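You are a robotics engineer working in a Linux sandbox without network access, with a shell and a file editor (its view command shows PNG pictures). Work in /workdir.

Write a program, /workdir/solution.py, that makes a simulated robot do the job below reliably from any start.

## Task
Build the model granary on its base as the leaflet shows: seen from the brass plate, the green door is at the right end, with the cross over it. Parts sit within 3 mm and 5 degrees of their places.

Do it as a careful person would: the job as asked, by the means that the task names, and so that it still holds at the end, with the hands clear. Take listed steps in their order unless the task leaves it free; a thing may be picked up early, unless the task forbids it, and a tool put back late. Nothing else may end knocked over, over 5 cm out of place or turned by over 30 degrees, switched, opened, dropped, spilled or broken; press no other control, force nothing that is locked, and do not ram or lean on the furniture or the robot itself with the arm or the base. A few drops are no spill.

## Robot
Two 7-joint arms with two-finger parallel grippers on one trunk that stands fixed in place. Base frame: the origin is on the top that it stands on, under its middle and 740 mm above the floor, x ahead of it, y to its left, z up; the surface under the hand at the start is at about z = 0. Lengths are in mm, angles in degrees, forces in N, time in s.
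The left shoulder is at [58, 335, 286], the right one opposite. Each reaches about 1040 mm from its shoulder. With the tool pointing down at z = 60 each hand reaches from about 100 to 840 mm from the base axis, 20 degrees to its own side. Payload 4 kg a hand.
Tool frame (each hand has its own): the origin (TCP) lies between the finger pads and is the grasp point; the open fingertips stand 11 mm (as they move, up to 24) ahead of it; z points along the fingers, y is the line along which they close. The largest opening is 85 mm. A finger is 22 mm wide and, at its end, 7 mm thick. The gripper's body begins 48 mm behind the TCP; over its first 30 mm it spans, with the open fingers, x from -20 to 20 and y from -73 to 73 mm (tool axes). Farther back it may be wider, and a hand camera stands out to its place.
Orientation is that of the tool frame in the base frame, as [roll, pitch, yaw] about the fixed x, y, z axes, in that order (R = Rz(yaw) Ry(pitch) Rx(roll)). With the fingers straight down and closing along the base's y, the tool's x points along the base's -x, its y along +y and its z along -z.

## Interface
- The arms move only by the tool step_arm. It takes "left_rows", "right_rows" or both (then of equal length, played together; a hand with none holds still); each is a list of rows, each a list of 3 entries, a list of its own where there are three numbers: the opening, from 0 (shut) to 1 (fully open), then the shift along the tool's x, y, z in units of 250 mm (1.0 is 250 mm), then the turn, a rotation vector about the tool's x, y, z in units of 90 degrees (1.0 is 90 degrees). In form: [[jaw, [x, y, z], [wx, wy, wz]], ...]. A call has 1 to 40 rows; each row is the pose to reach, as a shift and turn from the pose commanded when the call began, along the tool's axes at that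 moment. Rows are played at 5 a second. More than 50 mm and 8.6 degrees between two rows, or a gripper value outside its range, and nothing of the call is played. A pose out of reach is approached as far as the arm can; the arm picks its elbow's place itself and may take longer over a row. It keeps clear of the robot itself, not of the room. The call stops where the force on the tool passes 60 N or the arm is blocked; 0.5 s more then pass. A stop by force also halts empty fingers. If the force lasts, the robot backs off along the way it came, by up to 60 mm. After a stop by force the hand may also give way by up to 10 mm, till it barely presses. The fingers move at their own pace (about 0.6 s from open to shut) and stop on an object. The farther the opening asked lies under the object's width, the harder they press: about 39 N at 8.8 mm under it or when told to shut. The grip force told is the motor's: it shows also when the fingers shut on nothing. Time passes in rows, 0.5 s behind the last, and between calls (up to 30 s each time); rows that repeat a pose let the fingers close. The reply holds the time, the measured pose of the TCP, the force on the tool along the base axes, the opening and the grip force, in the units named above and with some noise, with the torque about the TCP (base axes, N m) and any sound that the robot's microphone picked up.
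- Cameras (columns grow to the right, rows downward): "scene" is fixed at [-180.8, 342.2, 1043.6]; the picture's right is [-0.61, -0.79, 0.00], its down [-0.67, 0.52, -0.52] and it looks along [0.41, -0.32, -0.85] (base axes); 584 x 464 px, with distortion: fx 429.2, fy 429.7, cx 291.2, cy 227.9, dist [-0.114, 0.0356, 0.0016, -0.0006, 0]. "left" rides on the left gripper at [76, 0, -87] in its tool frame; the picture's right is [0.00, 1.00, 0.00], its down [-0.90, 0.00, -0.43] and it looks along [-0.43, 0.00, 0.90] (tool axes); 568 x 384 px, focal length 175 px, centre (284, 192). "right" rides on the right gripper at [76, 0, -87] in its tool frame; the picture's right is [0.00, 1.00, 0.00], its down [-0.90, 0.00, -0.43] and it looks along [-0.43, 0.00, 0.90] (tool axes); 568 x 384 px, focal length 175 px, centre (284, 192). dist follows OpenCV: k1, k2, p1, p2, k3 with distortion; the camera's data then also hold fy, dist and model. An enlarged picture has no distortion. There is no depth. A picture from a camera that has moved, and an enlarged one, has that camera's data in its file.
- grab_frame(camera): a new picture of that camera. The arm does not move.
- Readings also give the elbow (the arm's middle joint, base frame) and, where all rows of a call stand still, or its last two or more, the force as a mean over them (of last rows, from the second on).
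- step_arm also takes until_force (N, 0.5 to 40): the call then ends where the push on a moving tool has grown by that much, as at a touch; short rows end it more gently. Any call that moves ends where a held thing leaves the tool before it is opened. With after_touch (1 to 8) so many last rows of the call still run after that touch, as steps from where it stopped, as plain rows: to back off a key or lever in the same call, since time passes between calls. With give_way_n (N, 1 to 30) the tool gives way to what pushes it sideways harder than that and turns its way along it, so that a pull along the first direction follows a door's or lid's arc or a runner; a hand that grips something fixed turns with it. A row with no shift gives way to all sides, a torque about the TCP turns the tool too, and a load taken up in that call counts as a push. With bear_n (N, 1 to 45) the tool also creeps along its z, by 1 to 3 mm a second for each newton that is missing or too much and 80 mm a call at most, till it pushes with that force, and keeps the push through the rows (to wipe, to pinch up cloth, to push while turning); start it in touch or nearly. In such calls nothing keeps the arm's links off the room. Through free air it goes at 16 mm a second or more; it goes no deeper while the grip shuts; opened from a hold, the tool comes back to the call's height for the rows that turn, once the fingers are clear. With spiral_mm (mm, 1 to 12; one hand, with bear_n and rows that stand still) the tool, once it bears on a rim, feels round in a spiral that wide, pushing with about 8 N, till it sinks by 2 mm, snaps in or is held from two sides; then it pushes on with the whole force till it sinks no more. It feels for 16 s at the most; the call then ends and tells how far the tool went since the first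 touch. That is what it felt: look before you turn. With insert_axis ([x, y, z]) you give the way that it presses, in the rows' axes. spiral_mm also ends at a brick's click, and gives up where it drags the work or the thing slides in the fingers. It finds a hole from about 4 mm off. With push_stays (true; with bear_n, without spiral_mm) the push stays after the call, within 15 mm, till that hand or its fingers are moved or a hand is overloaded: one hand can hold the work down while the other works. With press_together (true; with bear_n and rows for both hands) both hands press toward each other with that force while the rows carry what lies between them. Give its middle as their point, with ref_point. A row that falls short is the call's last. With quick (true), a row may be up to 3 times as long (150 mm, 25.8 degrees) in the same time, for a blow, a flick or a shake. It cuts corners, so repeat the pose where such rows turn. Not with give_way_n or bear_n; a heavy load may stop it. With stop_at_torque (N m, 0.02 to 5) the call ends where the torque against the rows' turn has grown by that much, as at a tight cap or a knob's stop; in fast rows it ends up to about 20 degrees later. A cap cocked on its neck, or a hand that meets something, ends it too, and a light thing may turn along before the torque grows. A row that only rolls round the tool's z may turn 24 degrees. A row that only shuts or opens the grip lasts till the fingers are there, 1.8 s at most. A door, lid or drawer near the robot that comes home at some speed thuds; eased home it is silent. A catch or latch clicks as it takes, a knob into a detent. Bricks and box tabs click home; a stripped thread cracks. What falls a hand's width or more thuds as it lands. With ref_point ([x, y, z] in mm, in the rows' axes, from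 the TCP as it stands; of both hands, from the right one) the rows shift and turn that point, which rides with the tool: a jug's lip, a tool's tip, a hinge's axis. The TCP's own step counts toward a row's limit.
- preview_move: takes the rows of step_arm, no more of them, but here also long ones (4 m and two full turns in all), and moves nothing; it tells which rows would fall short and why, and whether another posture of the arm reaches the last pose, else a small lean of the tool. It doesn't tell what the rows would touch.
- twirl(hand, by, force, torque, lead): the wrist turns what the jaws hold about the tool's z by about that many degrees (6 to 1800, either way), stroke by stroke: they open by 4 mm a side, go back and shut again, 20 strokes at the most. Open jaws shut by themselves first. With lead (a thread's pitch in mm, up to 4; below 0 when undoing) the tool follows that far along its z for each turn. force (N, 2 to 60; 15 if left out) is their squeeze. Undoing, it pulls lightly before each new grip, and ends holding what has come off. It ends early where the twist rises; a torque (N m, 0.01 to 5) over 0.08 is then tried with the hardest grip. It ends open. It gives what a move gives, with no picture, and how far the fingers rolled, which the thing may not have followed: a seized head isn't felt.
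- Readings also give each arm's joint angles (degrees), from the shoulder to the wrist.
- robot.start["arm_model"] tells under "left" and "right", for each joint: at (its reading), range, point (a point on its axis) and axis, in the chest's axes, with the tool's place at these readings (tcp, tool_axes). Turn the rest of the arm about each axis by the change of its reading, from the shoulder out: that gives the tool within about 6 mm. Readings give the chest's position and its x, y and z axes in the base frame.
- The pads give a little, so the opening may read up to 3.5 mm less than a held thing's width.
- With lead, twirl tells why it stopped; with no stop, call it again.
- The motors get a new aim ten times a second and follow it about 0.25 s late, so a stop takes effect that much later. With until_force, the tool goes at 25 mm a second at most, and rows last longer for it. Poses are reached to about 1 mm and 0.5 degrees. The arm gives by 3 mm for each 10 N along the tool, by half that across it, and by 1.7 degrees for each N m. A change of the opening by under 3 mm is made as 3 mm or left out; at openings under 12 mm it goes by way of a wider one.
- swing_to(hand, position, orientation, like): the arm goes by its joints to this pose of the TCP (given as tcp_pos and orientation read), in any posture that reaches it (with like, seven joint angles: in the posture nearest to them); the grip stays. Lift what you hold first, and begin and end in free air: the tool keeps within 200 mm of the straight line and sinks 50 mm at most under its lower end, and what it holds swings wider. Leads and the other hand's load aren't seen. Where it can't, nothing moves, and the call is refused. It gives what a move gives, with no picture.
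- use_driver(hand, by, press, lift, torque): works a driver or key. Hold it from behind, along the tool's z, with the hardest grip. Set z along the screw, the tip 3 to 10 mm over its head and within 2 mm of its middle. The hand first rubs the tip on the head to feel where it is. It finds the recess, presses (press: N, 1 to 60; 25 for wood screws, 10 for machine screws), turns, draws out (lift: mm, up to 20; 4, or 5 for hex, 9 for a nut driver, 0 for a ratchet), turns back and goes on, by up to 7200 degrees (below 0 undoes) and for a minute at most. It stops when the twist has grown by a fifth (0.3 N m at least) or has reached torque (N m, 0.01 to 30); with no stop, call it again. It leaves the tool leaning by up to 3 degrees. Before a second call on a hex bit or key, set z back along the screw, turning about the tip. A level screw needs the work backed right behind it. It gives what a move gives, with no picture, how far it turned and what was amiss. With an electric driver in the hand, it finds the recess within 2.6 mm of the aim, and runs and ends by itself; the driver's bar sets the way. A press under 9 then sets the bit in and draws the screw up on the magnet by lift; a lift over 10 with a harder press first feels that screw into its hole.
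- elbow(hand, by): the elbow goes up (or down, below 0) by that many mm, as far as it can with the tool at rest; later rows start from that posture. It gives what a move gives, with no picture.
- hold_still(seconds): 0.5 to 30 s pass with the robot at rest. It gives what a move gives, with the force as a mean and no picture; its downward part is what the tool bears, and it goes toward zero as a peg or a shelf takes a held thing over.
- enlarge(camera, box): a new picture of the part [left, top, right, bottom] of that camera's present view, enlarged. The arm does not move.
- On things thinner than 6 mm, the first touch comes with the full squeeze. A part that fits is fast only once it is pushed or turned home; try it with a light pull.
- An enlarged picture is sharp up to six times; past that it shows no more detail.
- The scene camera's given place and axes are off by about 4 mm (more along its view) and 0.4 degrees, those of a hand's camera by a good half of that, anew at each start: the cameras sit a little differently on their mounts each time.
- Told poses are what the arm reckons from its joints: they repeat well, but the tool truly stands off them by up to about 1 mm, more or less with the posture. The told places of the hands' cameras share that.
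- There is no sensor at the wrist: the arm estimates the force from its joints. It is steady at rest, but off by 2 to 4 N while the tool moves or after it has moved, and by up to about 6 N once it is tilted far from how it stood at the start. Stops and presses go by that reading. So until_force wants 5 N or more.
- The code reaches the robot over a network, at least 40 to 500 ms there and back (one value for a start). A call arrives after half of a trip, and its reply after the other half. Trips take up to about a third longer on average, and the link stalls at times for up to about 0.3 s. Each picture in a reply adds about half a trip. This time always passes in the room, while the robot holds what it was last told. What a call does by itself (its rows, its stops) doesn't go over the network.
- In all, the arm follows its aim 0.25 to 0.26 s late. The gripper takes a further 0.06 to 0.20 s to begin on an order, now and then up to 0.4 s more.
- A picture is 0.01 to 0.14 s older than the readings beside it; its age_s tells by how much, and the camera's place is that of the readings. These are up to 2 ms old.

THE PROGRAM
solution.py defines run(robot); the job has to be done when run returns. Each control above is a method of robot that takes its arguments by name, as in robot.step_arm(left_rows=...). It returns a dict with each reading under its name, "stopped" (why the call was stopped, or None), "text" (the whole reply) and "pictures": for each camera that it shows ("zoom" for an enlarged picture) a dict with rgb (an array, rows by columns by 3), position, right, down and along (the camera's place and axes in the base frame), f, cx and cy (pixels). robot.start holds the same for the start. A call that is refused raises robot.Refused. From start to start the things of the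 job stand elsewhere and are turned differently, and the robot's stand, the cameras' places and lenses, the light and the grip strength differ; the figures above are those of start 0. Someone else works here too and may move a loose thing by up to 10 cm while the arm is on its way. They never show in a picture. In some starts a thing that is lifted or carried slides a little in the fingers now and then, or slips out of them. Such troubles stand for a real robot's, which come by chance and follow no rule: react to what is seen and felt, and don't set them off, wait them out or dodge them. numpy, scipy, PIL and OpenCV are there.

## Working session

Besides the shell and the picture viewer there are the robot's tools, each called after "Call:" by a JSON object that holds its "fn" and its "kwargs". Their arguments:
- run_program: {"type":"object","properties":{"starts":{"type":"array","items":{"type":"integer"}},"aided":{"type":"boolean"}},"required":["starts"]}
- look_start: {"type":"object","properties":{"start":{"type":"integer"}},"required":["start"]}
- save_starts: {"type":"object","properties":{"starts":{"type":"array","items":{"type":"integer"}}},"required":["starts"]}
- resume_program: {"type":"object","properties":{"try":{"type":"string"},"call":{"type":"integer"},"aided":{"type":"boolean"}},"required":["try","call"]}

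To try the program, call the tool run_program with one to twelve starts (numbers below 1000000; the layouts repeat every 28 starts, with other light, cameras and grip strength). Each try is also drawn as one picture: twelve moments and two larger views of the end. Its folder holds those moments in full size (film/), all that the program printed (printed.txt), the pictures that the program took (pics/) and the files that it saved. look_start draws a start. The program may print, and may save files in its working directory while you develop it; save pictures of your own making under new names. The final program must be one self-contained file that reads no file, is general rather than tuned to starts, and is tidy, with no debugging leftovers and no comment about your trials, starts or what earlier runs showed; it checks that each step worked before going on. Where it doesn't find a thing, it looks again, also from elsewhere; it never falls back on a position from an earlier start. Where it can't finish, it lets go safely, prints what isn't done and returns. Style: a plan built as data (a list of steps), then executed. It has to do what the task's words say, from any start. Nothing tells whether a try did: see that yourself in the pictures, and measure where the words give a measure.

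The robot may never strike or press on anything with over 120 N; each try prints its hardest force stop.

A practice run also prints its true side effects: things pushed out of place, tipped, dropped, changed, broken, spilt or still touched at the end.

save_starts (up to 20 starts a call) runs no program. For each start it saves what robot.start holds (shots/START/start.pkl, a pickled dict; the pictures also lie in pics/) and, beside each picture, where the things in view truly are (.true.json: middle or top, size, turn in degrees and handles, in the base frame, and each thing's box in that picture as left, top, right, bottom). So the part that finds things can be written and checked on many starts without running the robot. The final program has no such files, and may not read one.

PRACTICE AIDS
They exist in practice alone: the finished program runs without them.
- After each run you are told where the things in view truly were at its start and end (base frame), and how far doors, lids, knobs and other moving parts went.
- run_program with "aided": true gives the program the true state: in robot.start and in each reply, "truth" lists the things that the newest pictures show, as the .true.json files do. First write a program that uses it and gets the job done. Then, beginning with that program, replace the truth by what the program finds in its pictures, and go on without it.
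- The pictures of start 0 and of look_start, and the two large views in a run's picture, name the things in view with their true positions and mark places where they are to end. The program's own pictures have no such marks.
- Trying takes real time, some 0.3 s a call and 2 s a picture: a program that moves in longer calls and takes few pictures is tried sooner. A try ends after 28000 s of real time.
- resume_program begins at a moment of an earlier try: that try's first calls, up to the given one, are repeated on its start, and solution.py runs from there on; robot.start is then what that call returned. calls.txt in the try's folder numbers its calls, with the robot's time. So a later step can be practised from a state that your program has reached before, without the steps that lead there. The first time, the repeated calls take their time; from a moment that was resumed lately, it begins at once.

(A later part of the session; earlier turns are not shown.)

View /workdir/v/a.png

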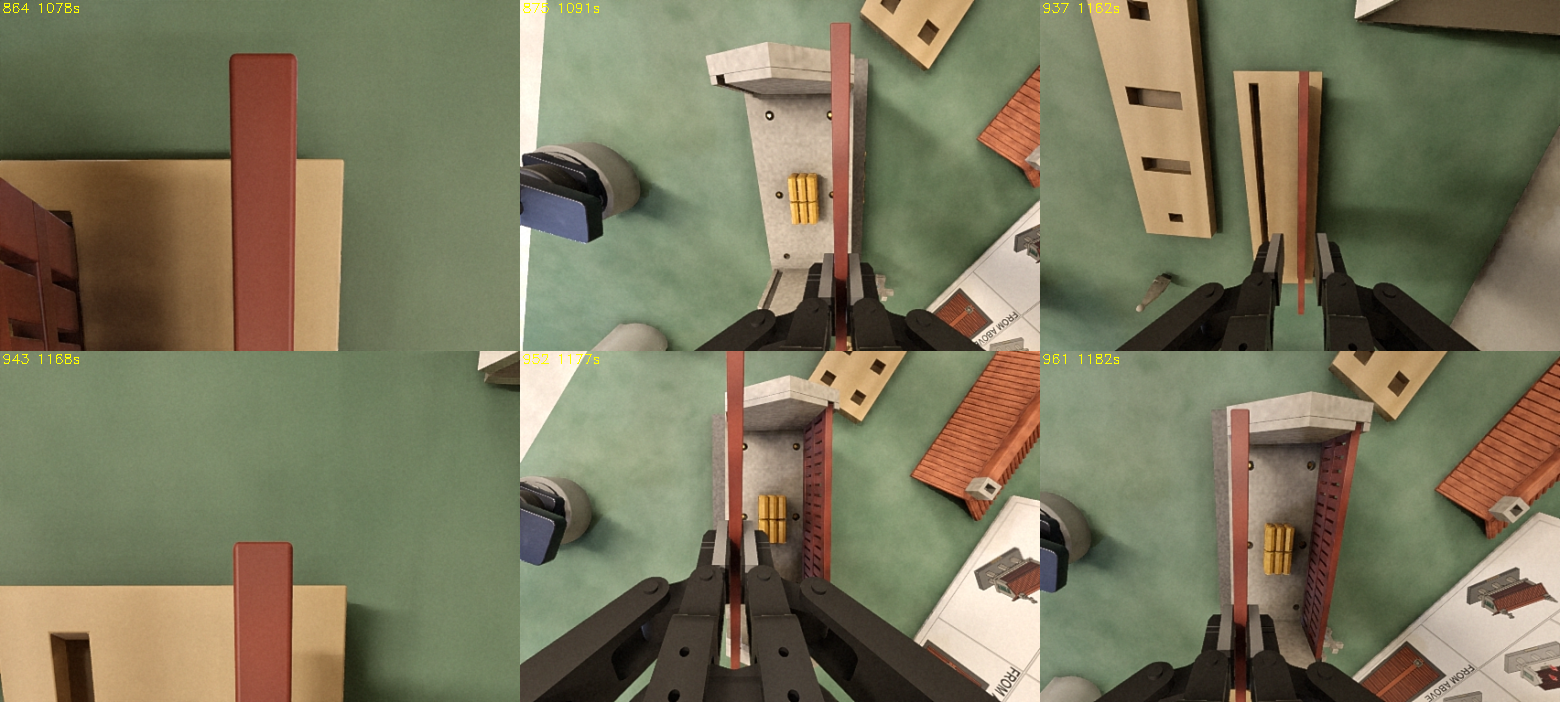

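```bash
cd /workdir && cat src/d_fit.py && sed -n 1,154p src/c_parts.py
```

```text
# ---------------------------------------------------------------- pictures and fitting shapes to them

class View:
    """A picture with its camera's pose (x right, y down, z ahead) and whatever of the robot is in the way."""

    def __init__(self, picture, mount=np.eye(4), screens=()):
        self.rgb, self.focus = picture["rgb"], picture["f"]
        self.centre = np.array([picture["cx"], picture["cy"]]) - 0.5
        self.size = np.array(self.rgb.shape[1::-1])
        self.lens = np.array([[self.focus, 0.0, self.centre[0]], [0.0, self.focus, self.centre[1]], [0.0, 0.0, 1.0]])
        if "dist" in picture:
            self.rgb = cv2.undistort(self.rgb, self.lens, np.array(picture["dist"]))
        self.told = shift(*picture["position"])
        self.told[:3, :3] = Rotation.from_matrix(np.column_stack([picture[key] for key in ("right", "down", "along")])).as_matrix()
        self.remount(mount)
        self.screens = list(screens)
        self.tint = self.paints = None

    def remount(self, mount):
        self.pose = self.told @ mount
        self.eye = self.pose[:3, 3]

    def project(self, points):
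        local = (points - self.eye) @ self.pose[:3, :3]
        return self.centre + self.focus * local[..., :2] / np.maximum(local[..., 2:], 1e-3)

    def shows(self, pixels, margin=0):
        return ((pixels >= margin) & (pixels <= self.size - 1 - margin)).all(-1)

    def ahead(self, ends):
        """Those parts of some edges that lie well ahead of the camera."""
        depth = (ends - self.eye) @ self.pose[:3, 2] - 20.0
        ends, depth = ends[depth.max(1) > 0], depth[depth.max(1) > 0]
        behind = np.minimum(depth, 0.0) / np.minimum(depth - depth[:, ::-1], -1e-9)
        return ends + behind[..., None] * (ends[:, ::-1] - ends)

    def silhouette(self, bodies):
        """The pixels that the bodies cover."""
        mask = np.zeros(self.size[::-1], np.uint8)
        for shape, pose in bodies:
            middle = (carry(pose, shape.centre) - self.eye) @ self.pose[:3, :3]
            slack = shape.radius * np.hypot(self.focus, self.size.max() + np.abs(self.centre).max())
            if np.any(np.abs(self.focus * middle[:2] + (self.centre - self.size / 2) * middle[2]) > self.size / 2 * middle[2] + slack):
                continue
            for solid in shape.solids:
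                pixels = self.project(self.ahead(carry(pose, solid.edges[:, :2]))).reshape(-1, 2)
                if len(pixels):
                    cv2.fillConvexPoly(mask, cv2.convexHull(np.round(pixels * 4).astype(np.int32)), 1, shift=2)
        return mask > 0

    def blind(self):
        """The pixels on or near whatever is in the way, other than the camera's own gripper."""
        return cv2.dilate(self.silhouette(self.screens[2:]).view(np.uint8), np.ones((9, 9), np.uint8)) > 0

    def clear(self, pixels):
        columns, rows = np.moveaxis(np.clip(np.round(pixels), 0, self.size - 1).astype(int), -1, 0)
        return ~self.blind[rows, columns]

    def smooth(self):
        return cv2.GaussianBlur(self.rgb.astype(np.uint16) * 256, (0, 0), 0.7)

    def colours(self, pixels):
        flat = pixels.reshape(len(pixels), -1, 2).astype(np.float32)
        found = cv2.remap(self.smooth, flat, None, cv2.INTER_LINEAR, borderMode=cv2.BORDER_REPLICATE)
        return found.reshape(pixels.shape[:-1] + (3,)) / np.float32(256.0)


Trace = namedtuple("Trace", "points pixels normals levers contrast scale")
Fit = namedtuple("Fit", "pose support count")


def edge_points(body, view, others, pitch):
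    """Points on those edges of a body that the view shows, and the stretch of edge that each stands for."""
    shape, pose = body
    ends, normals = carry(pose, shape.edges[:, :2]), shape.edges[:, 2:] @ pose[:3, :3].T
    facing = np.einsum("ekj,ej->ek", normals, unit(view.eye - ends.mean(1)))
    sharp = np.einsum("ej,ej->e", normals[:, 0], normals[:, 1])
    sharp = (sharp < 0.8) | (sharp > 0.99999)
    ends = view.ahead(ends[(facing.max(1) > 0.08) & sharp | (facing.max(1) > 0) & (facing.min(1) <= 0) & ~sharp])
    lengths = np.linalg.norm(np.diff(view.project(ends), axis=1)[:, 0], axis=1)
    counts = np.where(lengths > 1.0, np.clip(np.round(lengths / pitch), 1, 300), 0).astype(int)
    edge = np.repeat(np.arange(len(ends)), counts)
    stretch = (ends[edge, 1] - ends[edge, 0]) / counts[edge, None]
    points = ends[edge, 0] + stretch * (np.arange(len(edge)) - (np.cumsum(counts) - counts)[edge] + 0.5)[:, None]
    keep = view.shows(view.project(points), 3)
    keep[keep] = ~hidden(view.eye, points[keep], [body, *others, *view.screens])
    return points[keep], stretch[keep]


def trace(body, view, others, reach, pitch):
    """The contrast across a body's edges, out to reach pixels, and how a move of the body shifts each edge."""
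    points, stretch = edge_points(body, view, others, pitch)
    clear = view.clear(view.project(points))
    if not clear.any():
        return None
    points, stretch = points[clear], stretch[clear]
    pixels = view.project(points)
    along = view.project(points + stretch / 2) - view.project(points - stretch / 2)
    normals = unit(along) @ np.array([[0.0, 1.0], [-1.0, 0.0]])
    across = np.arange(-reach - 1, reach + 2)[:, None, None] * normals[:, None, None]
    strips = pixels[:, None, None] + across + np.linspace(-0.4, 0.4, 5)[:, None] * along[:, None, None]
    profile = view.colours(strips).mean(2)
    contrast = np.linalg.norm(profile[:, 2:] - profile[:, :-2], axis=2) / (0.02 * profile[:, 1:-1].mean(2) + 2.0)
    contrast *= view.clear(strips[:, 1:-1, 2])
    pull = np.stack([((view.project(points + 0.01 * axis) - pixels) * normals).sum(1) / 0.01 for axis in np.eye(3)], 1)
    levers = np.hstack([pull, np.radians(np.cross(points - body.pose[:3, 3], pull))])
    return Trace(points, pixels, normals, levers, contrast, np.linalg.norm(pull, axis=1))


def traces(body, views, others, reach, pitch=7.0):
    found = [one for one in (trace(body, view, others, reach, pitch) for view in views) if one]
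    return Trace(*map(np.concatenate, zip(*found))) if found else None


def edginess(contrast):
    """From 0 for grain to 1 for a plain edge."""
    return contrast ** 2 / (contrast ** 2 + 9.0)


def nearest_edges(found):
    """For each point, the offset in pixels of the edge that suits it best, and how plain that edge is."""
    contrast = found.contrast
    reach = contrast.shape[1] // 2
    before, middle, after = contrast[:, :-2], contrast[:, 1:-1], contrast[:, 2:]
    offsets = np.arange(1 - reach, reach)
    merit = np.where((middle >= before) & (middle > after), edginess(middle), 0.0)
    rows, best = np.arange(len(merit)), (merit * np.exp(-(offsets / reach) ** 2 * 1.5)).argmax(1)
    before, middle, after = before[rows, best], middle[rows, best], after[rows, best]
    fraction = np.clip((after - before) / np.maximum(2 * (2 * middle - before - after), 1e-6), -0.5, 0.5)
    return offsets[best] + fraction, merit[rows, best]


def search(body, views, others, axes):
    """The best pose within the moves spanned by the columns of axes, by scoring random ones on blurred edges."""
    dice = np.random.default_rng(0)
    pose = body.pose
    for share in (1.0, 0.35):
        probe = traces(Body(body.shape, pose), views, others, 1, 14.0)
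        if probe is None:
            break
        reach = int(np.clip(np.percentile(np.abs(probe.levers @ axes).sum(1), 80) * share, 4, 90))
        found = traces(Body(body.shape, pose), views, others, reach, max(7.0, len(probe.points) / 25.0))
        merit = edginess(found.contrast)
        merit = merit * (found.contrast >= ndimage.maximum_filter1d(found.contrast, 3, axis=1))
        merit = ndimage.maximum_filter1d(merit, 1 + 2 * (reach // 20), axis=1)
        merit = np.pad(ndimage.gaussian_filter1d(merit, 0.6 + reach / 25, axis=1), ((0, 0), (1, 1)))
        levers = (found.levers @ axes).astype(np.float32)
        rows = np.arange(len(merit)) * merit.shape[1]
        moves = dice.uniform(-share, share, (4000, axes.shape[1]))
        moves[0] = 0.0
        for spread in (0.12, 0.05, 0.02, 0.0):
            places = np.clip(moves.astype(np.float32) @ levers.T + (reach + 1.5), 0, 2 * reach + 2).astype(int)
            scores = merit.ravel()[places + rows].mean(1) * (1.0 - 0.05 * (moves ** 2).mean(1))
            best = moves[np.argsort(-scores)[:20]]
            moves = np.vstack([best, best.repeat(40, 0) + dice.normal(0, spread * share, (800, axes.shape[1]))])
        pose = nudge(pose, axes @ best[0])
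    return pose


def solve(levers, offsets, merit, strayed, tolerance):
    """The step that takes up most of the offsets, heeding neither stray ones nor moves that they leave open."""
    step = np.zeros(len(strayed))
    for _ in range(6):
        weighted = levers.T * merit / (1.0 + ((offsets - levers @ step) / tolerance) ** 2) ** 2 / 4.0
        step = np.linalg.solve(weighted @ levers + np.eye(len(step)), weighted @ offsets - strayed)
    return step


def settle(body, views, others, axes, prior):
    """The pose that lays the body's edges on the nearest ones in the views, staying loosely near the prior."""
    pose, support, count = body.pose, 0.0, 0
    for reach in (6, 4, 3):
        found = traces(Body(body.shape, pose), views, others, reach)
        if found is None:
            return Fit(pose, 0.0, 0)
        offsets, merit = nearest_edges(found)
        levers = found.levers @ axes
        strayed = np.linalg.lstsq(axes, offset(prior, pose), rcond=None)[0]
        step = solve(levers, offsets, merit, strayed, reach / 4)
        pose = nudge(pose, axes @ step)
        support, count = np.mean(merit * np.exp(-((offsets - levers @ step) / 1.5) ** 2)), len(merit)
    return Fit(pose, support, count)


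def freedom(slack, frame=np.eye(4), pivot=np.zeros(3)):
    """Moves of the given sizes along a frame's axes, and about them at a pivot off the origin, as columns; a size of zero leaves one out."""
    moves = np.kron(np.eye(2), frame[:3, :3]) * slack
    moves[:3] += np.radians(np.cross(pivot, moves[3:].T).T)
    return moves[:, np.array(slack) > 0]


def fit(body, views, others, wide, fine):
    """Search for a body within the wide moves, then settle it with the fine ones."""
    pose = body.pose if wide is None else search(body, views, others, wide)
    return settle(Body(body.shape, pose), views, others, fine, body.pose)


def calibrate(views, bodies):
    """How one camera sits on its mount, from its views of bodies that stand on the table."""
    poses, mount = [body.pose for body in bodies], np.zeros(6)
    sliding = freedom((4.0, 4.0, 0.0, 0.0, 0.0, 2.0))
    slack = np.array([3.0, 3.0, 5.0, 0.3, 0.3, 0.3])
    for reach in (18, 14, 12, 10, 8, 6, 5, 4, 3, 3):
        for view in views:
            view.remount(nudge(np.eye(4), mount))
        placed = [Body(body.shape, pose) for body, pose in zip(bodies, poses)]
        levers, offsets, merits = [np.zeros((0, 6 + 3 * len(bodies)))], [[]], [[]]
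        for view, (k, body) in itertools.product(views, enumerate(placed)):
            found = trace(body, view, placed[:k] + placed[k + 1:], reach, 14.0)
            if found:
                pull, rows = found.levers[:, :3], np.zeros((len(found.points), levers[0].shape[1]))
                rows[:, :6] = -np.hstack([pull, np.radians(np.cross(found.points - view.eye, pull))]) @ freedom(slack, view.pose)
                rows[:, 6 + 3 * k:9 + 3 * k] = found.levers @ sliding
                for collected, values in zip((levers, offsets, merits), (rows, *nearest_edges(found))):
                    collected.append(values)
        strayed = np.concatenate([mount / slack, np.zeros(3 * len(bodies))])
        step = solve(*map(np.concatenate, (levers, offsets, merits)), strayed, reach / 4)
        mount = mount + step[:6] * slack
        poses = [nudge(pose, sliding @ move) for pose, move in zip(poses, step[6:].reshape(-1, 3))]
    return nudge(np.eye(4), mount)


# ---------------------------------------------------------------- the kit

# Fingers that close along one of a thing's axes, their tips so deep past a point of it and so far to the side, tilted about that axis.
Grip = namedtuple("Grip", "point axis width depths cost asides tilts", defaults=[0.0, (0, -4, 4, -7.5, 7.5), range(-170, 181, 10)])
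Grasp = namedtuple("Grasp", "tool width cost")
CLOSING = {"x": turn(z=-90), "y": turn(z=0), "z": turn(x=90), "x+y": turn(z=-45), "x-y": turn(z=45), "tiles": turn(x=59.3)}
GAP = 13.0


class Kind:
    """A sort of thing: its shape and paint, how many turns about z look alike, where fingers can take it,
    how else it may rest, at what angles it may lean, what it carries at the start, and any flips that leave it as it was."""

    def __init__(self, name, shape, paint, turns, grips=(), rests=(), leans=(), cargo=(), flips=()):
        self.name, self.shape, self.paint, self.turns, self.grips, self.cargo = name, shape, paint, turns, grips, cargo
        self.small = shape.radius < 50.0
        self.regrasp = 8.0 if turns > 2 else 20.0 if self.small else 1000.0
        self.symmetries = np.array([turn(z=360.0 * k / turns) @ flip for flip in (np.eye(4), *flips) for k in range(turns)])
        attitudes = (np.eye(4), *rests, *(turn(y=angle) for angle in leans))
        self.attitudes = [shift(z=-carry(attitude, shape.corners)[:, 2].min()) @ attitude for attitude in attitudes]
        self.rests = self.attitudes[:1 + len(rests)]

    def levelled(self, pose):
        """A pose tipped about its middle into the nearest way of resting."""
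        middle = carry(pose, self.shape.centre)
        up = max((pose[:3, :3] @ (rest @ symmetry)[2, :3] for rest in self.rests for symmetry in self.symmetries), key=UP.dot)
        tip = unit(np.cross(up, UP)) * np.degrees(np.arccos(min(up[2], 1.0)))
        return shift(*middle) @ turn(*tip) @ shift(*-middle) @ pose

    def fallen(self, pose):
        """The nearest pose of rest on the table."""
        return shift(z=-lowest(Body(self.shape, self.levelled(pose)))) @ self.levelled(pose)

    def settled(self, pose):
        """The pose at rest on the table, or else on some level top, if a pose is very nearly that."""
        for choice, slack in ((self.fallen(pose), 4.0), (self.levelled(pose), 1.5)):
            if apart(choice, pose)[1] < 11.5 and np.abs(carry(choice - pose, self.shape.corners)).max() < slack:
                return choice
        return pose

    def loaded_skin(self, spacing):
        return np.vstack([self.shape.skin(spacing)] + [carry(place, part.shape.skin(spacing)) for part, place in self.cargo])

    def grasps(self):
        """Tool poses in the thing's frame: each grip, from either side, tilted about the line of closing."""
        skin, found = self.loaded_skin(1.5 if self.small else 3.0), []
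        for grip in self.grips:
            sides = (0, 180) if self.turns == 1 or grip.axis in ("z", "tiles") else (0,)
            for side, tilt, depth, aside in itertools.product(sides, grip.tilts, grip.depths, grip.asides):
                tips = shift(*grip.point) @ CLOSING[grip.axis] @ DOWN @ turn(z=side) @ turn(y=tilt) @ shift(aside, 0.0, depth)
                x, y, z = carry(inverse(tips), skin).T
                width = 2 * np.abs(y[(np.abs(x) < 12.5) & (z < 1.5) & (z > -39.0) & (np.abs(y) < grip.width / 2 + GAP)]).max()
                if width < grip.width + 2.0:
                    tool = tips @ shift(z=-fingertip(width))
                    hand = [Body(gripper(width)[1], tool)] + [Body(shape, tool) for shape in (*gripper(width + GAP), CAMERA_CASE)]
                    if clearance(skin, hand, 1.5) >= 1.5:
                        found.append(Grasp(tool, width, grip.cost + (aside / 6) ** 2 + 0.7 * grip.depths.index(depth)))
        return found


def gable_shape(panels):
    slope = 28.0 / 47.0
    inner = [(-34.5, 0), (34.5, 0), (34.5, 94 - 34.5 * slope), (0, 94), (-34.5, 94 - 34.5 * slope)]
    rib = box((-8, -2.7), (41.75, 47), (0, 66.5))
    pieces = [slab((-2.7, 8), [(-47, 0), (47, 0), (47, 66), (0, 94), (-47, 66)]), slab((-8, -2.7), inner),
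              rib, mirrored(rib, 1), box(9.4, 40, (-10, 0))]
    marks = [(np.array([[8.3, y, z] for y, z in ((left, low), (right, low), (right, high), (left, high))]), np.eye(3)[0])
             for left, right, low, high in panels]
    return Shape(pieces, marks)


def finial_shape(*top):
    return Shape([loft(oblong(5, 9, 0), box(8, 12, (1.5, 10.1))), box(16.1, 16.1, (10.1, 18.2)), *top])


SOCKETS = [(x, y) for x in (-78.0, 0.0, 78.0) for y in (-29.1, 29.1)]
ENDS = (103.8, -103.8)
RIM = 7.55
ROOF_SLOPE = slab((-121.4, 121.4), [(0, 40.25), (60.2, 4.65), (58.1, 0), (0, 34.6)])
BALL = loft(*(circle(8.2 * np.cos(a), 50.2 + 4.1 * np.sin(a), sides=12) for a in np.radians(range(-75, 76, 30))))

BASE = Kind("base", Shape([box(270, 140, (0, 22)), box(70, (-70.5, -70), (4, 19))],
                          [(oblong(15, 15, 22, x, y), UP) for x, y in SOCKETS]), "grey", 1)
PILLAR = Kind("pillar", Shape([box(13.5, 13.5, (0, 10.6)), loft(oblong(23.1, 23.1, 10.6), oblong(17.3, 17.3, 56)),
                               loft(circle(5.9, 56, sides=12), circle(5.9, 74, sides=12), circle(2.9, 77, sides=12))]),
              "grey", 4, [Grip((0, 0, 44), "x", 20.0, (14, 7)), Grip((0, 0, 24), "x", 22.0, (7,), 4.0, (0,))],
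              [turn(y=93.65)], (72, 50, 115))
CAPSTONE = Kind("capstone", Shape([loft(circle(41.5, 0), circle(41.9, RIM), circle(7.3, 10.5))],
                                  [(circle(7.3, 10.55, sides=12), UP), (circle(7.3, -0.05, sides=12), -UP)]),
                "grey", 24, [Grip((0, 0, 4.4), "x", 41.5, (3.2, 2.2, 1.2), 0.0, (0, -4, 4, -7, 7, -9, 9))], [turn(y=180)])
FLOOR = Kind("floor", Shape([box(232, 100, (0, 12)), box(47, 25, (12, 36.5))],
                            [(circle(8.2, 12, x, y, 12), UP) for x, y in SOCKETS] + [(oblong(10.4, 41, 12, x), UP) for x in ENDS]),
             "grey", 2, [Grip((0, 0, 24), "y", 25.0, (9, 5)), Grip((0, 0, 24), "x", 47.0, (9, 5), 0.4), Grip((0, 40, 6), "z", 12.0, (8,), 9.0, (0,))])
GABLE_GRIPS = [Grip((0, 0, 72), "x", 16.0, (14,)), Grip((0, 0, -6), "y", 40.0, (4, 2, -0.5), 2.0, (0, -4, 4, -7, 7, -9, 9), range(0, 181, 10)),
               *(Grip((0, y, z), "x", 16.0, (12,), cost, (0,)) for y in (-22, 22) for z, cost in ((62, 0.6), (30, 2.0)))]
DOOR_GABLE = Kind("door gable", gable_shape([(-18, 18, 3.5, 59)]), "grey", 1, GABLE_GRIPS, [turn(y=90), turn(y=-90)])
PLAIN_GABLE = Kind("plain gable", gable_shape([]), "grey", 1, GABLE_GRIPS, [turn(y=90), turn(y=-90)])
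# The short edges at a wall's ends, repeated to count as much as the long ones.
WALL_ENDS = [(np.array([[x, -2.5, z], [x, 2.5, z]]), UP if z else -UP) for x in (-99.8, 99.8) for z in (0, 66)] * 7
WALL = Kind("wall", Shape([box(199.6, 5.92, (0, 66))], WALL_ENDS), "red", 2,
            [*(Grip((x, 0, 55.5), "y", 6.1, (14, 6), abs(x) / 7, (0,)) for x in (0, 15, -15, 35, -35, 70, -70, 88, -88)),
             *(Grip((x, 0, 33), "z", 66.0, (2, 1), 1.0, (0, -4, 4)) for x in (0, 45, 85))], [turn(x=90)], flips=[shift(z=66) @ turn(x=180)])
ROOF = Kind("roof", Shape([ROOF_SLOPE, mirrored(ROOF_SLOPE, 1), box(186.5, 13.8, (35, 51.2))]
                          + [box((x - 10.4, x + 10.4), 20.85, (35, 57.25)) for x in ENDS],
                          [(oblong(8.95, 12.9, 57.25, x), UP) for x in ENDS]), "red", 2,
            [Grip((0, 0, 45), "y", 13.8, (5, 3)), *(Grip((x, 49.0, 8.35), "tiles", 5.1, (12, 6), 9.0 + abs(x) / 20, (0,)) for x in (0, 60, -60))], [turn(x=133.4)])
CROSS = Kind("cross", finial_shape(box(7.9, 7.9, (18.2, 60)), box(7.9, 34, (40.1, 47))), "grey", 2,
             [Grip((0, 0, 44), "x", 7.9, (14, 4)), Grip((0, 0, 43.5), "y", 34.0, (9, 3), 0.4), Grip((0, 0, 14), "y", 16.1, (5, 2), 2.0)],
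             [turn(y=95)], (72, 50))
PINNACLE = Kind("pinnacle", finial_shape(loft(box(14.1, 14.1, (18.2, 27.2)), oblong(4.8, 4.8, 47)), BALL), "grey", 2,
                [*(Grip((0, 0, 18), axis, 16.1, (5, 2)) for axis in "xy"), *(Grip((0, 0, 15), axis, 22.8, (5,), 4.0, (0, -4, 4)) for axis in ("x+y", "x-y"))],
                [turn(y=97), turn(y=97) @ turn(z=90)], (72, 50))
GABLE_RACK = Kind("gable rack", Shape([box(210, 70, (0, 16.6))], [(oblong(9, 13, 16.6, x), UP) for x in (-82, 82)]), "wood", 2,
                  [Grip((x, 0, 10), "y", 70.0, (6, 2)) for x in (92, 75)], cargo=[(PLAIN_GABLE, turn(z=yaw) @ shift(28, 0, 16.6)) for yaw in (0, 180)])
WALL_RACK = Kind("wall rack", Shape([box(221.3, 70.6, (0, 16.4))]), "wood", 2,
                 [Grip((x, 20, 60.7), "y", 6.1, (14, 6), (x / 30) ** 2, (0,)) for x in (-70, -35, 0, 35, 70)], cargo=[(WALL, shift(0, y, 5.1)) for y in (-20, 20)])
TRAY = Kind("tray", Shape([box(149.5, 93, (0, 16.4))]), "wood", 2)
LEAFLET = Kind("leaflet", Shape([slab((-211, 211), [(-96, 0), (95, 0), (95, 4), (60, 262), (55, 264.5), (-96, 3)])]), "grey", 2, rests=[turn(z=180)])
MAST = Shape([loft(circle(96, 0, sides=12), circle(96, 100, sides=12)), box((-110, 84), 70, (98, 125)),
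              loft(circle(46, 125, sides=8), circle(46, 700, -60, sides=8))])


Panel = namedtuple("Panel", "name inner outer normal area hue")


def lattice(xs, ys, zs):
    return np.array(list(itertools.product(xs, ys, zs)), float)


BRASS_PLATE = Panel("brass plate", lattice(range(-28, 29, 8), [-70.6], (9, 11.5, 14)), lattice((-70, -60, -50, 50, 60, 70), [-70.6], (9, 11.5, 14)),
                    np.array([0.0, -1.0, 0.0]), 1050.0, np.array([1.0, 0.0, -1.0]))
GREEN_DOOR = Panel("green door", lattice([8.4], (-10, -4, 4, 10), range(12, 53, 8)), lattice([8.4], (-38, -30, 30, 38), range(12, 53, 8)),
                   np.array([1.0, 0.0, 0.0]), 2000.0, np.array([-1.0, 1.0, 0.0]))


class Thing:
    """One thing, where it was last seen.  A built part has a place on the base; an unwanted one is to be set aside."""

    def __init__(self, kind, pose):
        self.kind, self.pose = kind, pose
        self.place = self.carrier = None
        self.lost = self.unwanted = self.shifted = self.turned = False
        self.refusals = self.doubts = 0

    @property
    def shape(self):
        return self.kind.shape

    @property
    def body(self):
        return Body(self.shape, self.pose)
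```

```bash
cd /workdir && cat src/h_cell.py
```

```text
# ---------------------------------------------------------------- the table with both arms over it

LARGE = (LEAFLET, BASE, ROOF, FLOOR, WALL_RACK, TRAY, GABLE_RACK)
STANDS = (BASE, WALL_RACK, TRAY, GABLE_RACK)
SMALL = (PILLAR,) * 6 + (CAPSTONE,) * 6 + (CROSS, PINNACLE)
SURVEY_HEIGHT = 335.0

Obstacles = namedtuple("Obstacles", "bodies cloud tall")


def explore(start, end, free):
    """Chains of polar poses from one to another, found by growing trees of free moves from both until they meet."""
    dice, scale = np.random.default_rng(0), np.array([1.0, 7.0, 1.0, 5.0, 5.0, 1.5])
    low = np.minimum(np.minimum(start, end) - [30, 25, 0, 15, 15, 30], [220, 180, 400, 0, 0, 0])
    high = np.maximum(np.maximum(start, end) + [30, 25, 60, 15, 15, 30], [450, -180, 380, 0, 0, 0])

    def grow(tree, goal):
        chain = tree[np.linalg.norm(([one[-1] for one in tree] - goal) * scale, axis=1).argmin()]
        for via in np.linspace(chain[-1], goal, 2 + int(np.linalg.norm((goal - chain[-1]) * scale) / 45.0))[1:]:
            if not free(chain[-1], via):
                break
            chain = chain + [via]
            tree.append(chain)
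        return chain

    trees = [[start]], [[end]]
    for k in range(400):
        one = grow(trees[k % 2], dice.uniform(low, high))
        other = grow(trees[1 - k % 2], one[-1])
        if np.allclose(one[-1], other[-1]):
            chain, vias = (one + other[::-1])[::(-1) ** k], [start]
            while len(chain) > 1:
                chain = chain[next((far for far in range(len(chain) - 1, 1, -1) if free(chain[0], chain[far])), 1):]
                vias.append(chain[0])
            yield vias
            trees = [[start]], [[end]]


class Cell:
    """Knows where things are, and moves the arms between them."""

    def __init__(self, robot):
        self.arms = [Arm(robot, name) for name in ("left", "right")]
        self.things, self.tried = [], []
        self.corners = table_outline([View(picture) for picture in robot.start["pictures"].values()])
        self.top = Body(Shape([np.array([[x, y, z] for x, y in self.corners for z in (-1.0, 0.0)])]), np.eye(4))
        middles = (self.corners + np.roll(self.corners, 1, 0)) / 2
        self.outward = unit(middles - self.corners.mean(0))
        self.rims = (middles * self.outward).sum(1)
        half_widths = np.linalg.norm(middles - self.corners.mean(0), axis=1)
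        self.long_sides = half_widths < half_widths.mean()
        self.set_bounds(self.long_sides & (self.rims > 200.0))

    def set_bounds(self, walls):
        """Keep the arms inside those of the table's edges where a wall may stand, and near its ends."""
        self.bounds = self.rims + np.where(walls, -25.0, np.where(self.long_sides, 400.0, 55.0))
        self.rests = {}
        for arm in self.arms:
            poses = [arm.cartesian([290.0, arm.side * azimuth, 350.0, 0.0, 0.0, 0.0]) for azimuth in range(70, -31, -10)]
            self.rests[arm] = next((pose for pose in poses if self.within_bounds(carry(pose, gripper(OPENING)[1].corners), 15.0)), poses[-1])

    def within_bounds(self, points, margin=0.0):
        return (points[..., :2] @ self.outward.T + margin < self.bounds).all()

    def on_table(self, points, margin=0.0):
        return (points[..., :2] @ self.outward.T + margin < self.rims).all(-1)

    def other(self, arm):
        return self.arms[1 - self.arms.index(arm)]

    def bodies(self, *without):
        return [Body(MAST, np.eye(4))] + [thing.body for thing in self.things if thing not in without and not thing.lost]

    def obstacles(self, arm, *without, now=False, added=()):
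        """What an arm must keep off, the other one being at rest or where it is now."""
        other = self.other(arm)
        rest = self.rests[other]
        idle = [other.links(rest, other.postures([rest])[1][0]), Body(gripper(OPENING)[1], rest), Body(CAMERA_CASE, rest)]
        bodies = [*self.bodies(arm.load, *without), *added, *(other.bodies() if now or other.waits else idle), Body(arm.column, np.eye(4))]
        cloud = np.vstack([carry(pose, shape.skin(5.0 if shape.radius < 160 else 14.0)) for shape, pose in bodies])
        return Obstacles(bodies, cloud[cloud[:, 2] > 1.0], [body for body in bodies[:-1] if body.shape.radius > 160])

    def room(self, arm, pose, hand, obstacles, enough):
        """How near the hand comes to the obstacles, up to enough; below zero if the arm cannot be there."""
        (strain,), (elbow,), _ = arm.postures([pose])
        forearm = np.linspace(elbow, carry(pose, -WRIST * UP), 5)
        hand = hand + [Body(CAMERA_CASE, pose)]
        corners = np.vstack([carry(body.pose, body.shape.corners) for body in hand])
        if not (np.isfinite(strain) and self.within_bounds(corners) and self.within_bounds(forearm, 40.0)):
            return -1.0
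        if clearance(forearm, obstacles.tall, 70.0) < 70.0 or min(lowest(hand[1]), lowest(hand[-1])) < 6.0:
            return -1.0
        low, high = corners.min(0) - enough, corners.max(0) + enough
        cloud = obstacles.cloud[obstacles.cloud[:, 2] > low[2]]
        least = clearance(cloud[((cloud > low) & (cloud < high)).all(1)], hand, enough)
        return clearance(corners, obstacles.bodies, least) if 0.0 < least < min(enough, 8.0) else least

    def detours(self, arm, start, end):
        """Polar poses to pass on the way: up, in towards the shoulder, round it, out and down; the plainest first."""
        far, top = max(start[0], end[0]), max(start[2], end[2])
        ways = itertools.product((0.0, 35.0, 70.0, 120.0, 180.0, 260.0), [far] + [radius for radius in (520.0, 400.0, 290.0) if radius < far])
        for lift, radius in sorted(ways, key=lambda way: way[0] + 1.2 * (far - way[1])):
            high = [arm.raised(polar, top + lift) for polar in (start, end)]
            yield [start, high[0], *(np.array([min(polar[0], radius), *polar[1:]]) for polar in high), high[1], end]

    def routes(self, arm, goal):
        """Free ways to a pose, as lists of poses; plain ones that keep well clear of everything come first."""
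        start, end = arm.polar_now(), arm.wound(goal, *arm.postures([goal])[2])
        obstacles = self.obstacles(arm, now=True)

        @functools.cache
        def room(*polar):
            pose = arm.cartesian(polar)
            hand = arm.hand(pose, arm.width)
            return min(*map(lowest, hand), self.room(arm, pose, hand, obstacles, 22.0))

        def free(a, b):
            poses = arm.arc(a, b, 1.0 if margin > 20.0 else 2.0)
            for polar in (arm.polar(pose).round(3) for pose in poses[len(poses) // 2::-1] + poses[len(poses) // 2:]):
                needs = [room(*one) - 3.0 + 0.06 * max(apart(arm.cartesian(one), arm.cartesian(polar))[0] - 60.0, 0.0) for one in (start, end)]
                if room(*polar) < min(margin, *needs):
                    return False
            return True

        for margin, plain in ((22.0, True), (12.0, True), (16.0, False), (9.0, False)):
            for vias in self.detours(arm, start, end) if plain else explore(start, end, free):
                if all(itertools.starmap(free, itertools.pairwise(vias))):
                    legs = itertools.starmap(arm.arc, itertools.pairwise(vias))
                    yield [pose for leg in legs for pose in leg + leg[-1:]][:-1]

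    def pass_along(self, arm, path):
        """Follow a path stretch by stretch, in short ones where it is awkward, keeping the elbow from straying; tells whether it got to the end.
        A part that may swing is carried slowly and by feel."""
        obstacles, options = self.obstacles(arm, now=True), {"until_force": 15.0} if arm.overhung() else {}
        while path:
            easy = sum(1 for _ in itertools.takewhile(arm.at_ease, path[:12]))
            stretch, path = path[:max(easy, 2)], path[max(easy, 2):]
            if arm.follow(stretch, **options):
                return False
            if abs(arm.joints[2]) > 35.0 and self.room(arm, arm.aim, arm.hand(arm.aim, arm.width), obstacles, 30.0) >= 30.0:
                arm.untwist()
        return True

    def follow_route(self, arm, goal, onward):
        """Take the first route that the robot can follow, also on to the onward poses; tells whether it got there."""
        for path in itertools.islice(self.routes(arm, goal), 8):
            if not path or arm.can_follow(path[::-max(2, len(path) // 18)][::-1] + onward):
                if self.pass_along(arm, path):
                    return True
                arm.move(shift(z=30.0) @ arm.aim)
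                if arm.overhung():
                    arm.shunned.append(goal)
                    raise Lost(arm.load, "was stopped on its way")
                break
        return False

    def give_way(self, arm):
        """Take the other arm out of this one's way, unless it is holding something out to it."""
        if not self.other(arm).waits:
            self.park(self.other(arm))

    def travel(self, arm, goal, *onward):
        self.give_way(arm)
        if not self.follow_route(arm, goal, list(onward)):
            if next(self.routes(arm, goal), None) is not None:
                self.park(arm)
            if not self.follow_route(arm, goal, list(onward)):
                arm.shunned.append(goal)
                raise Trouble(f"the {arm.name} arm finds no way to {goal[:3, 3].round()}")

    def at_rest(self, arm):
        return max(apart(arm.aim, self.rests[arm])) < 5.0

    def park(self, arm):
        if not (self.at_rest(arm) or any(self.follow_route(arm, self.rests[arm], []) for _ in range(2))):
            raise Trouble(f"the {arm.name} arm finds no way back")

    def stations(self, points, count):
        """Arms and poses, clear above everything, from which the points are all seen from several sides; untried ones if they will do."""
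        choices = []
        for arm in self.arms:
            obstacles = self.obstacles(arm)
            rings = ((270.0, 12.0), (300.0, -5.0), (430.0, 0.0), (580.0, 0.0), (760.0, -25.0))
            for (radius, lean), azimuth, spin in itertools.product(rings, range(-75, 106, 20), (0.0, -80.0, 80.0)):
                pose = arm.cartesian([radius, arm.side * azimuth, SURVEY_HEIGHT, 0.0, lean, spin])
                if pose[1, 3] * arm.side > -60.0 and pose[0, 3] > 0.0:
                    view = arm.view_from(pose)
                    pixels, steepness = view.project(points), -unit(points - view.eye)[:, 2]
                    seen = view.shows(pixels, 25) & (pixels[:, 1] < 205)
                    if seen.any() and self.room(arm, pose, view.screens, obstacles, 30.0) >= 30.0:
                        seen &= ~hidden(view.eye, points, obstacles.tall + [Body(arm.column, np.eye(4))])
                        choices.append((arm, pose, seen * np.clip((steepness - 0.5) / 0.25, 0, 1), view.eye))
        sights, eyes = np.array([choice[2] for choice in choices]), np.reshape([choice[3] for choice in choices], (-1, 3))
        chosen, covered = [], np.zeros(len(points))
        fresh = np.clip(cdist(eyes, [np.zeros(3), *self.tried]).min(1) / 100.0, 0.2, 1)
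        for _ in range(min(count, len(choices))):
            best = np.argmax(fresh * (sights @ 0.5 ** covered))
            chosen.append(choices[best][:2])
            self.tried.append(eyes[best])
            covered += sights[best]
            fresh *= np.clip(np.linalg.norm(eyes - eyes[best], axis=1) / 160.0, 0, 1)
        return chosen

    def look_round(self, points, count):
        """Wide pictures of the points from several stations, as lists by arm."""
        views = {arm: [] for arm in self.arms}
        stations = self.stations(points, count)
        while stations:
            def effort(k):
                arm, pose = stations[k]
                change = (arm.polar(pose) - arm.polar_now()) * [1.0, 8.0, 1.0, 5.0, 5.0, 5.0]
                return np.linalg.norm(change) + 5000.0 * self.at_rest(arm)

            arm, pose = stations.pop(min(range(len(stations)), key=effort))
            try:
                self.travel(arm, pose)
            except Trouble:
                continue
            for half, shown in zip(([0, 20, 284, 212], [284, 20, 568, 212]), (np.less, np.greater)):
                if shown(arm.view_from(pose).project(points)[:, 0], 284).any():
                    views[arm].append(self.screened(arm, arm.enlarge(half)))
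        return views

    def spots(self, spacing):
        """Points all over that part of the table which the arms reach."""
        points = Grid(self.corners.min(0), self.corners.max(0), spacing).points.reshape(-1, 2)
        points = np.column_stack([points, np.zeros(len(points))])
        nearest = np.min([np.linalg.norm(points[:, :2] - arm.shoulder[:2], axis=1) for arm in self.arms], axis=0)
        return points[self.on_table(points, 20.0) & (nearest < 1040.0) & (nearest > 60.0) & (points[:, 0] > -40.0)]

    def screened(self, arm, view):
        """One arm's view, knowing where both arms may be in its way."""
        view.screens += arm.bodies()[:1] + self.other(arm).bodies()
        return view

    def first_survey(self):
        """Look over the whole table with both hands; returns each arm's views."""
        for arm in self.arms:
            start = arm.polar_now()
            high = arm.raised(start, max(start[2], SURVEY_HEIGHT))
            arm.follow(arm.arc(start, high) + arm.arc(high, high * [1, 1, 1, 0, 0, 0]))
            arm.untwist()
        return self.look_round(self.spots(40.0), 15)

    def forget_all(self):
        """Begin with the whole kit, none of it found yet."""
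        self.things = [Thing(kind, np.eye(4)) for kind in LARGE + SMALL]
        for carrier in list(self.things):
            for kind, place in carrier.kind.cargo:
                self.things.append(Thing(kind, place))
                self.things[-1].carrier = carrier
            self.mark(carrier, lost=True)

    def riders(self, thing):
        return [rider for rider in self.things if rider.carrier is thing]

    def mark(self, thing, lost):
        for one in [thing] + self.riders(thing):
            one.lost = lost

    def identify(self, views, kinds, least):
        """Note where the views show lost things of the given kinds."""
        wanted = [thing for thing in self.things if thing.lost and thing.carrier is None and thing.kind in kinds]
        known = self.bodies() + [Body(arm.column, np.eye(4)) for arm in self.arms]
        for found in recognise([thing.kind for thing in wanted], views, known, self.top, least) if wanted else ():
            thing = next(thing for thing in wanted if thing.lost and thing.kind is found.kind)
            reversed_ = (thing.kind is BASE or thing.kind.cargo) and apart(found.pose, thing.pose)[1] > 90.0
            self.relocate(thing, found.pose @ turn(z=180.0) if reversed_ else thing.kind.settled(found.pose))
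            self.mark(thing, lost=False)

    def of_kind(self, kind):
        return [thing for thing in self.things if thing.kind is kind and not thing.lost]

    def identify_all(self, views, small=True):
        for kind in LARGE:
            self.identify(views, [kind], 0.12)
        for least in (0.5, 0.42, 0.34, 0.26, 0.15) * small:
            self.identify(views, (*SMALL, DOOR_GABLE, PLAIN_GABLE, WALL), least)

    def take_stock(self, by_arm):
        """Calibrate the hand cameras on the large things, then find everything."""
        views = sum(by_arm.values(), [])
        for arm, own in by_arm.items():
            arm.tint = table_tint(own)
            for view in own:
                view.tint = arm.tint
        for small in (False, True):
            self.forget_all()
            self.identify_all(views, small)
            for arm, own in by_arm.items():
                arm.mount = calibrate(own, [thing.body for thing in self.things if thing.kind is not LEAFLET and not thing.lost])
                for view in own:
                    view.remount(arm.mount)

    def with_panel(self, panel, choices, views):
        """Which of the choices, each a thing and a pose for it, has the panel; looks again if the views do not tell."""
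        for _ in range(3):
            votes = []
            for thing, pose in choices:
                contrast, pixels = panel_contrast(panel, pose, views, self.bodies(thing))
                votes.append(np.clip(contrast - 0.18, -0.2, 0.2) * min(pixels, 200.0))
            if np.ptp(votes) > 8.0:
                return choices[np.argmax(votes)]
            ahead = np.vstack([carry(pose, panel.outer + 40.0 * panel.normal) for _, pose in choices])
            views = views + sum(self.look_round(ahead, 5).values(), [])
        raise Trouble(f"the {panel.name} is not to be seen")

    def orient(self, views):
        """Tell the base's front by its plate, the door gable by its door, and the wall's side by the leaflet."""
        for leaflet in self.of_kind(LEAFLET):
            nearness = np.where(self.long_sides, self.rims - self.outward @ leaflet.pose[:2, 3], np.inf)
            self.set_bounds(nearness == nearness.min())
        if not (self.of_kind(BASE) and self.of_kind(GABLE_RACK)):
            raise Trouble("the base or the gables are not to be found")
        base, pose = self.with_panel(BRASS_PLATE, [(base, base.pose @ turn(z=yaw)) for base in self.of_kind(BASE) for yaw in (0, 180)], views)
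        base.pose, base.place = pose, np.eye(4)
        self.tell_gables(self.of_kind(PLAIN_GABLE), views)

    def tell_gables(self, gables, views):
        with_door, _ = self.with_panel(GREEN_DOOR, [(gable, gable.pose) for gable in gables], views)
        for gable in gables:
            gable.kind = DOOR_GABLE if gable is with_door else PLAIN_GABLE

    def relocate(self, thing, pose):
        """Note a thing's new pose; whatever it carries goes with it."""
        for rider in self.riders(thing):
            rider.pose = pose @ inverse(thing.pose) @ rider.pose
        thing.pose = pose

    def review(self, views, things):
        """Count as lost those of the things that the views should show plainly and do not."""
        loads = [arm.load for arm in self.arms]
        for thing in things:
            if not (thing.lost or thing in loads):
                found = fit(thing.body, views, self.bodies(thing, *loads), None, freedom((2, 2, 1, 0, 0, 1)))
                if found.count > 25 and found.support < 0.25:
                    self.mark(thing, lost=True)

    def hunt_for(self, part, views, radius):
        """Note where the views show a lost part, however it lies."""
        things = [thing for thing in self.things if not thing.lost and thing.kind is not LEAFLET]
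        pose = hunt(part, views, things, self.bodies(*things), self.top, radius + part.shape.radius) if views and radius < np.inf else None
        if pose is not None:
            part.pose, part.lost = part.kind.settled(pose), False

    def search(self, thing):
        """Look for a lost thing, first round where it was and then farther off.  Stands and built parts count as there unless seen elsewhere."""
        self.mark(thing, lost=True)
        stands = [one for one in self.things if one.kind in STANDS]
        parts = [one for one in self.things if one.kind not in STANDS + (LEAFLET,)]
        spots, last = self.spots(30.0), carry(thing.pose, thing.shape.centre)
        for radius, count in ((110.0, 4), (110.0, 5), (250.0, 7), (np.inf, 15))[0 if thing.pose[:2, 3].any() else -1:]:
            near = spots[np.linalg.norm(spots[:, :2] - last[:2], axis=1) < radius + thing.shape.radius]
            views = sum(self.look_round(np.vstack([near, *[last] * 10]), count).values(), [])
            if thing in parts and thing.carrier is None:
                self.hunt_for(thing, views, radius)
            self.review(views, stands)
            for stand in stands:
                self.identify(views, [stand.kind], 0.12)
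                stand.lost &= stand is thing or not stand.pose[:2, 3].any()
            self.review(views, parts)
            for part in sorted((part for part in parts if part.lost), key=lambda part: part is not thing):
                if apart(part.pose, thing.pose)[0] < radius + 250.0:
                    self.hunt_for(part, views, radius)
                if part.place is not None:
                    part.lost = False
                elif not (part.carrier and part.carrier.lost):
                    part.carrier = None
            if count > 4:
                self.identify_all(views)
            if not thing.lost:
                fallen = [gable for gable in self.of_kind(DOOR_GABLE) + self.of_kind(PLAIN_GABLE) if not plumb(gable.pose)]
                with contextlib.suppress(Trouble):
                    if len(fallen) == 2:
                        self.tell_gables(fallen, views)
                return self.tried.clear()
        raise Gone(f"the {thing.kind.name} is nowhere to be seen")
```

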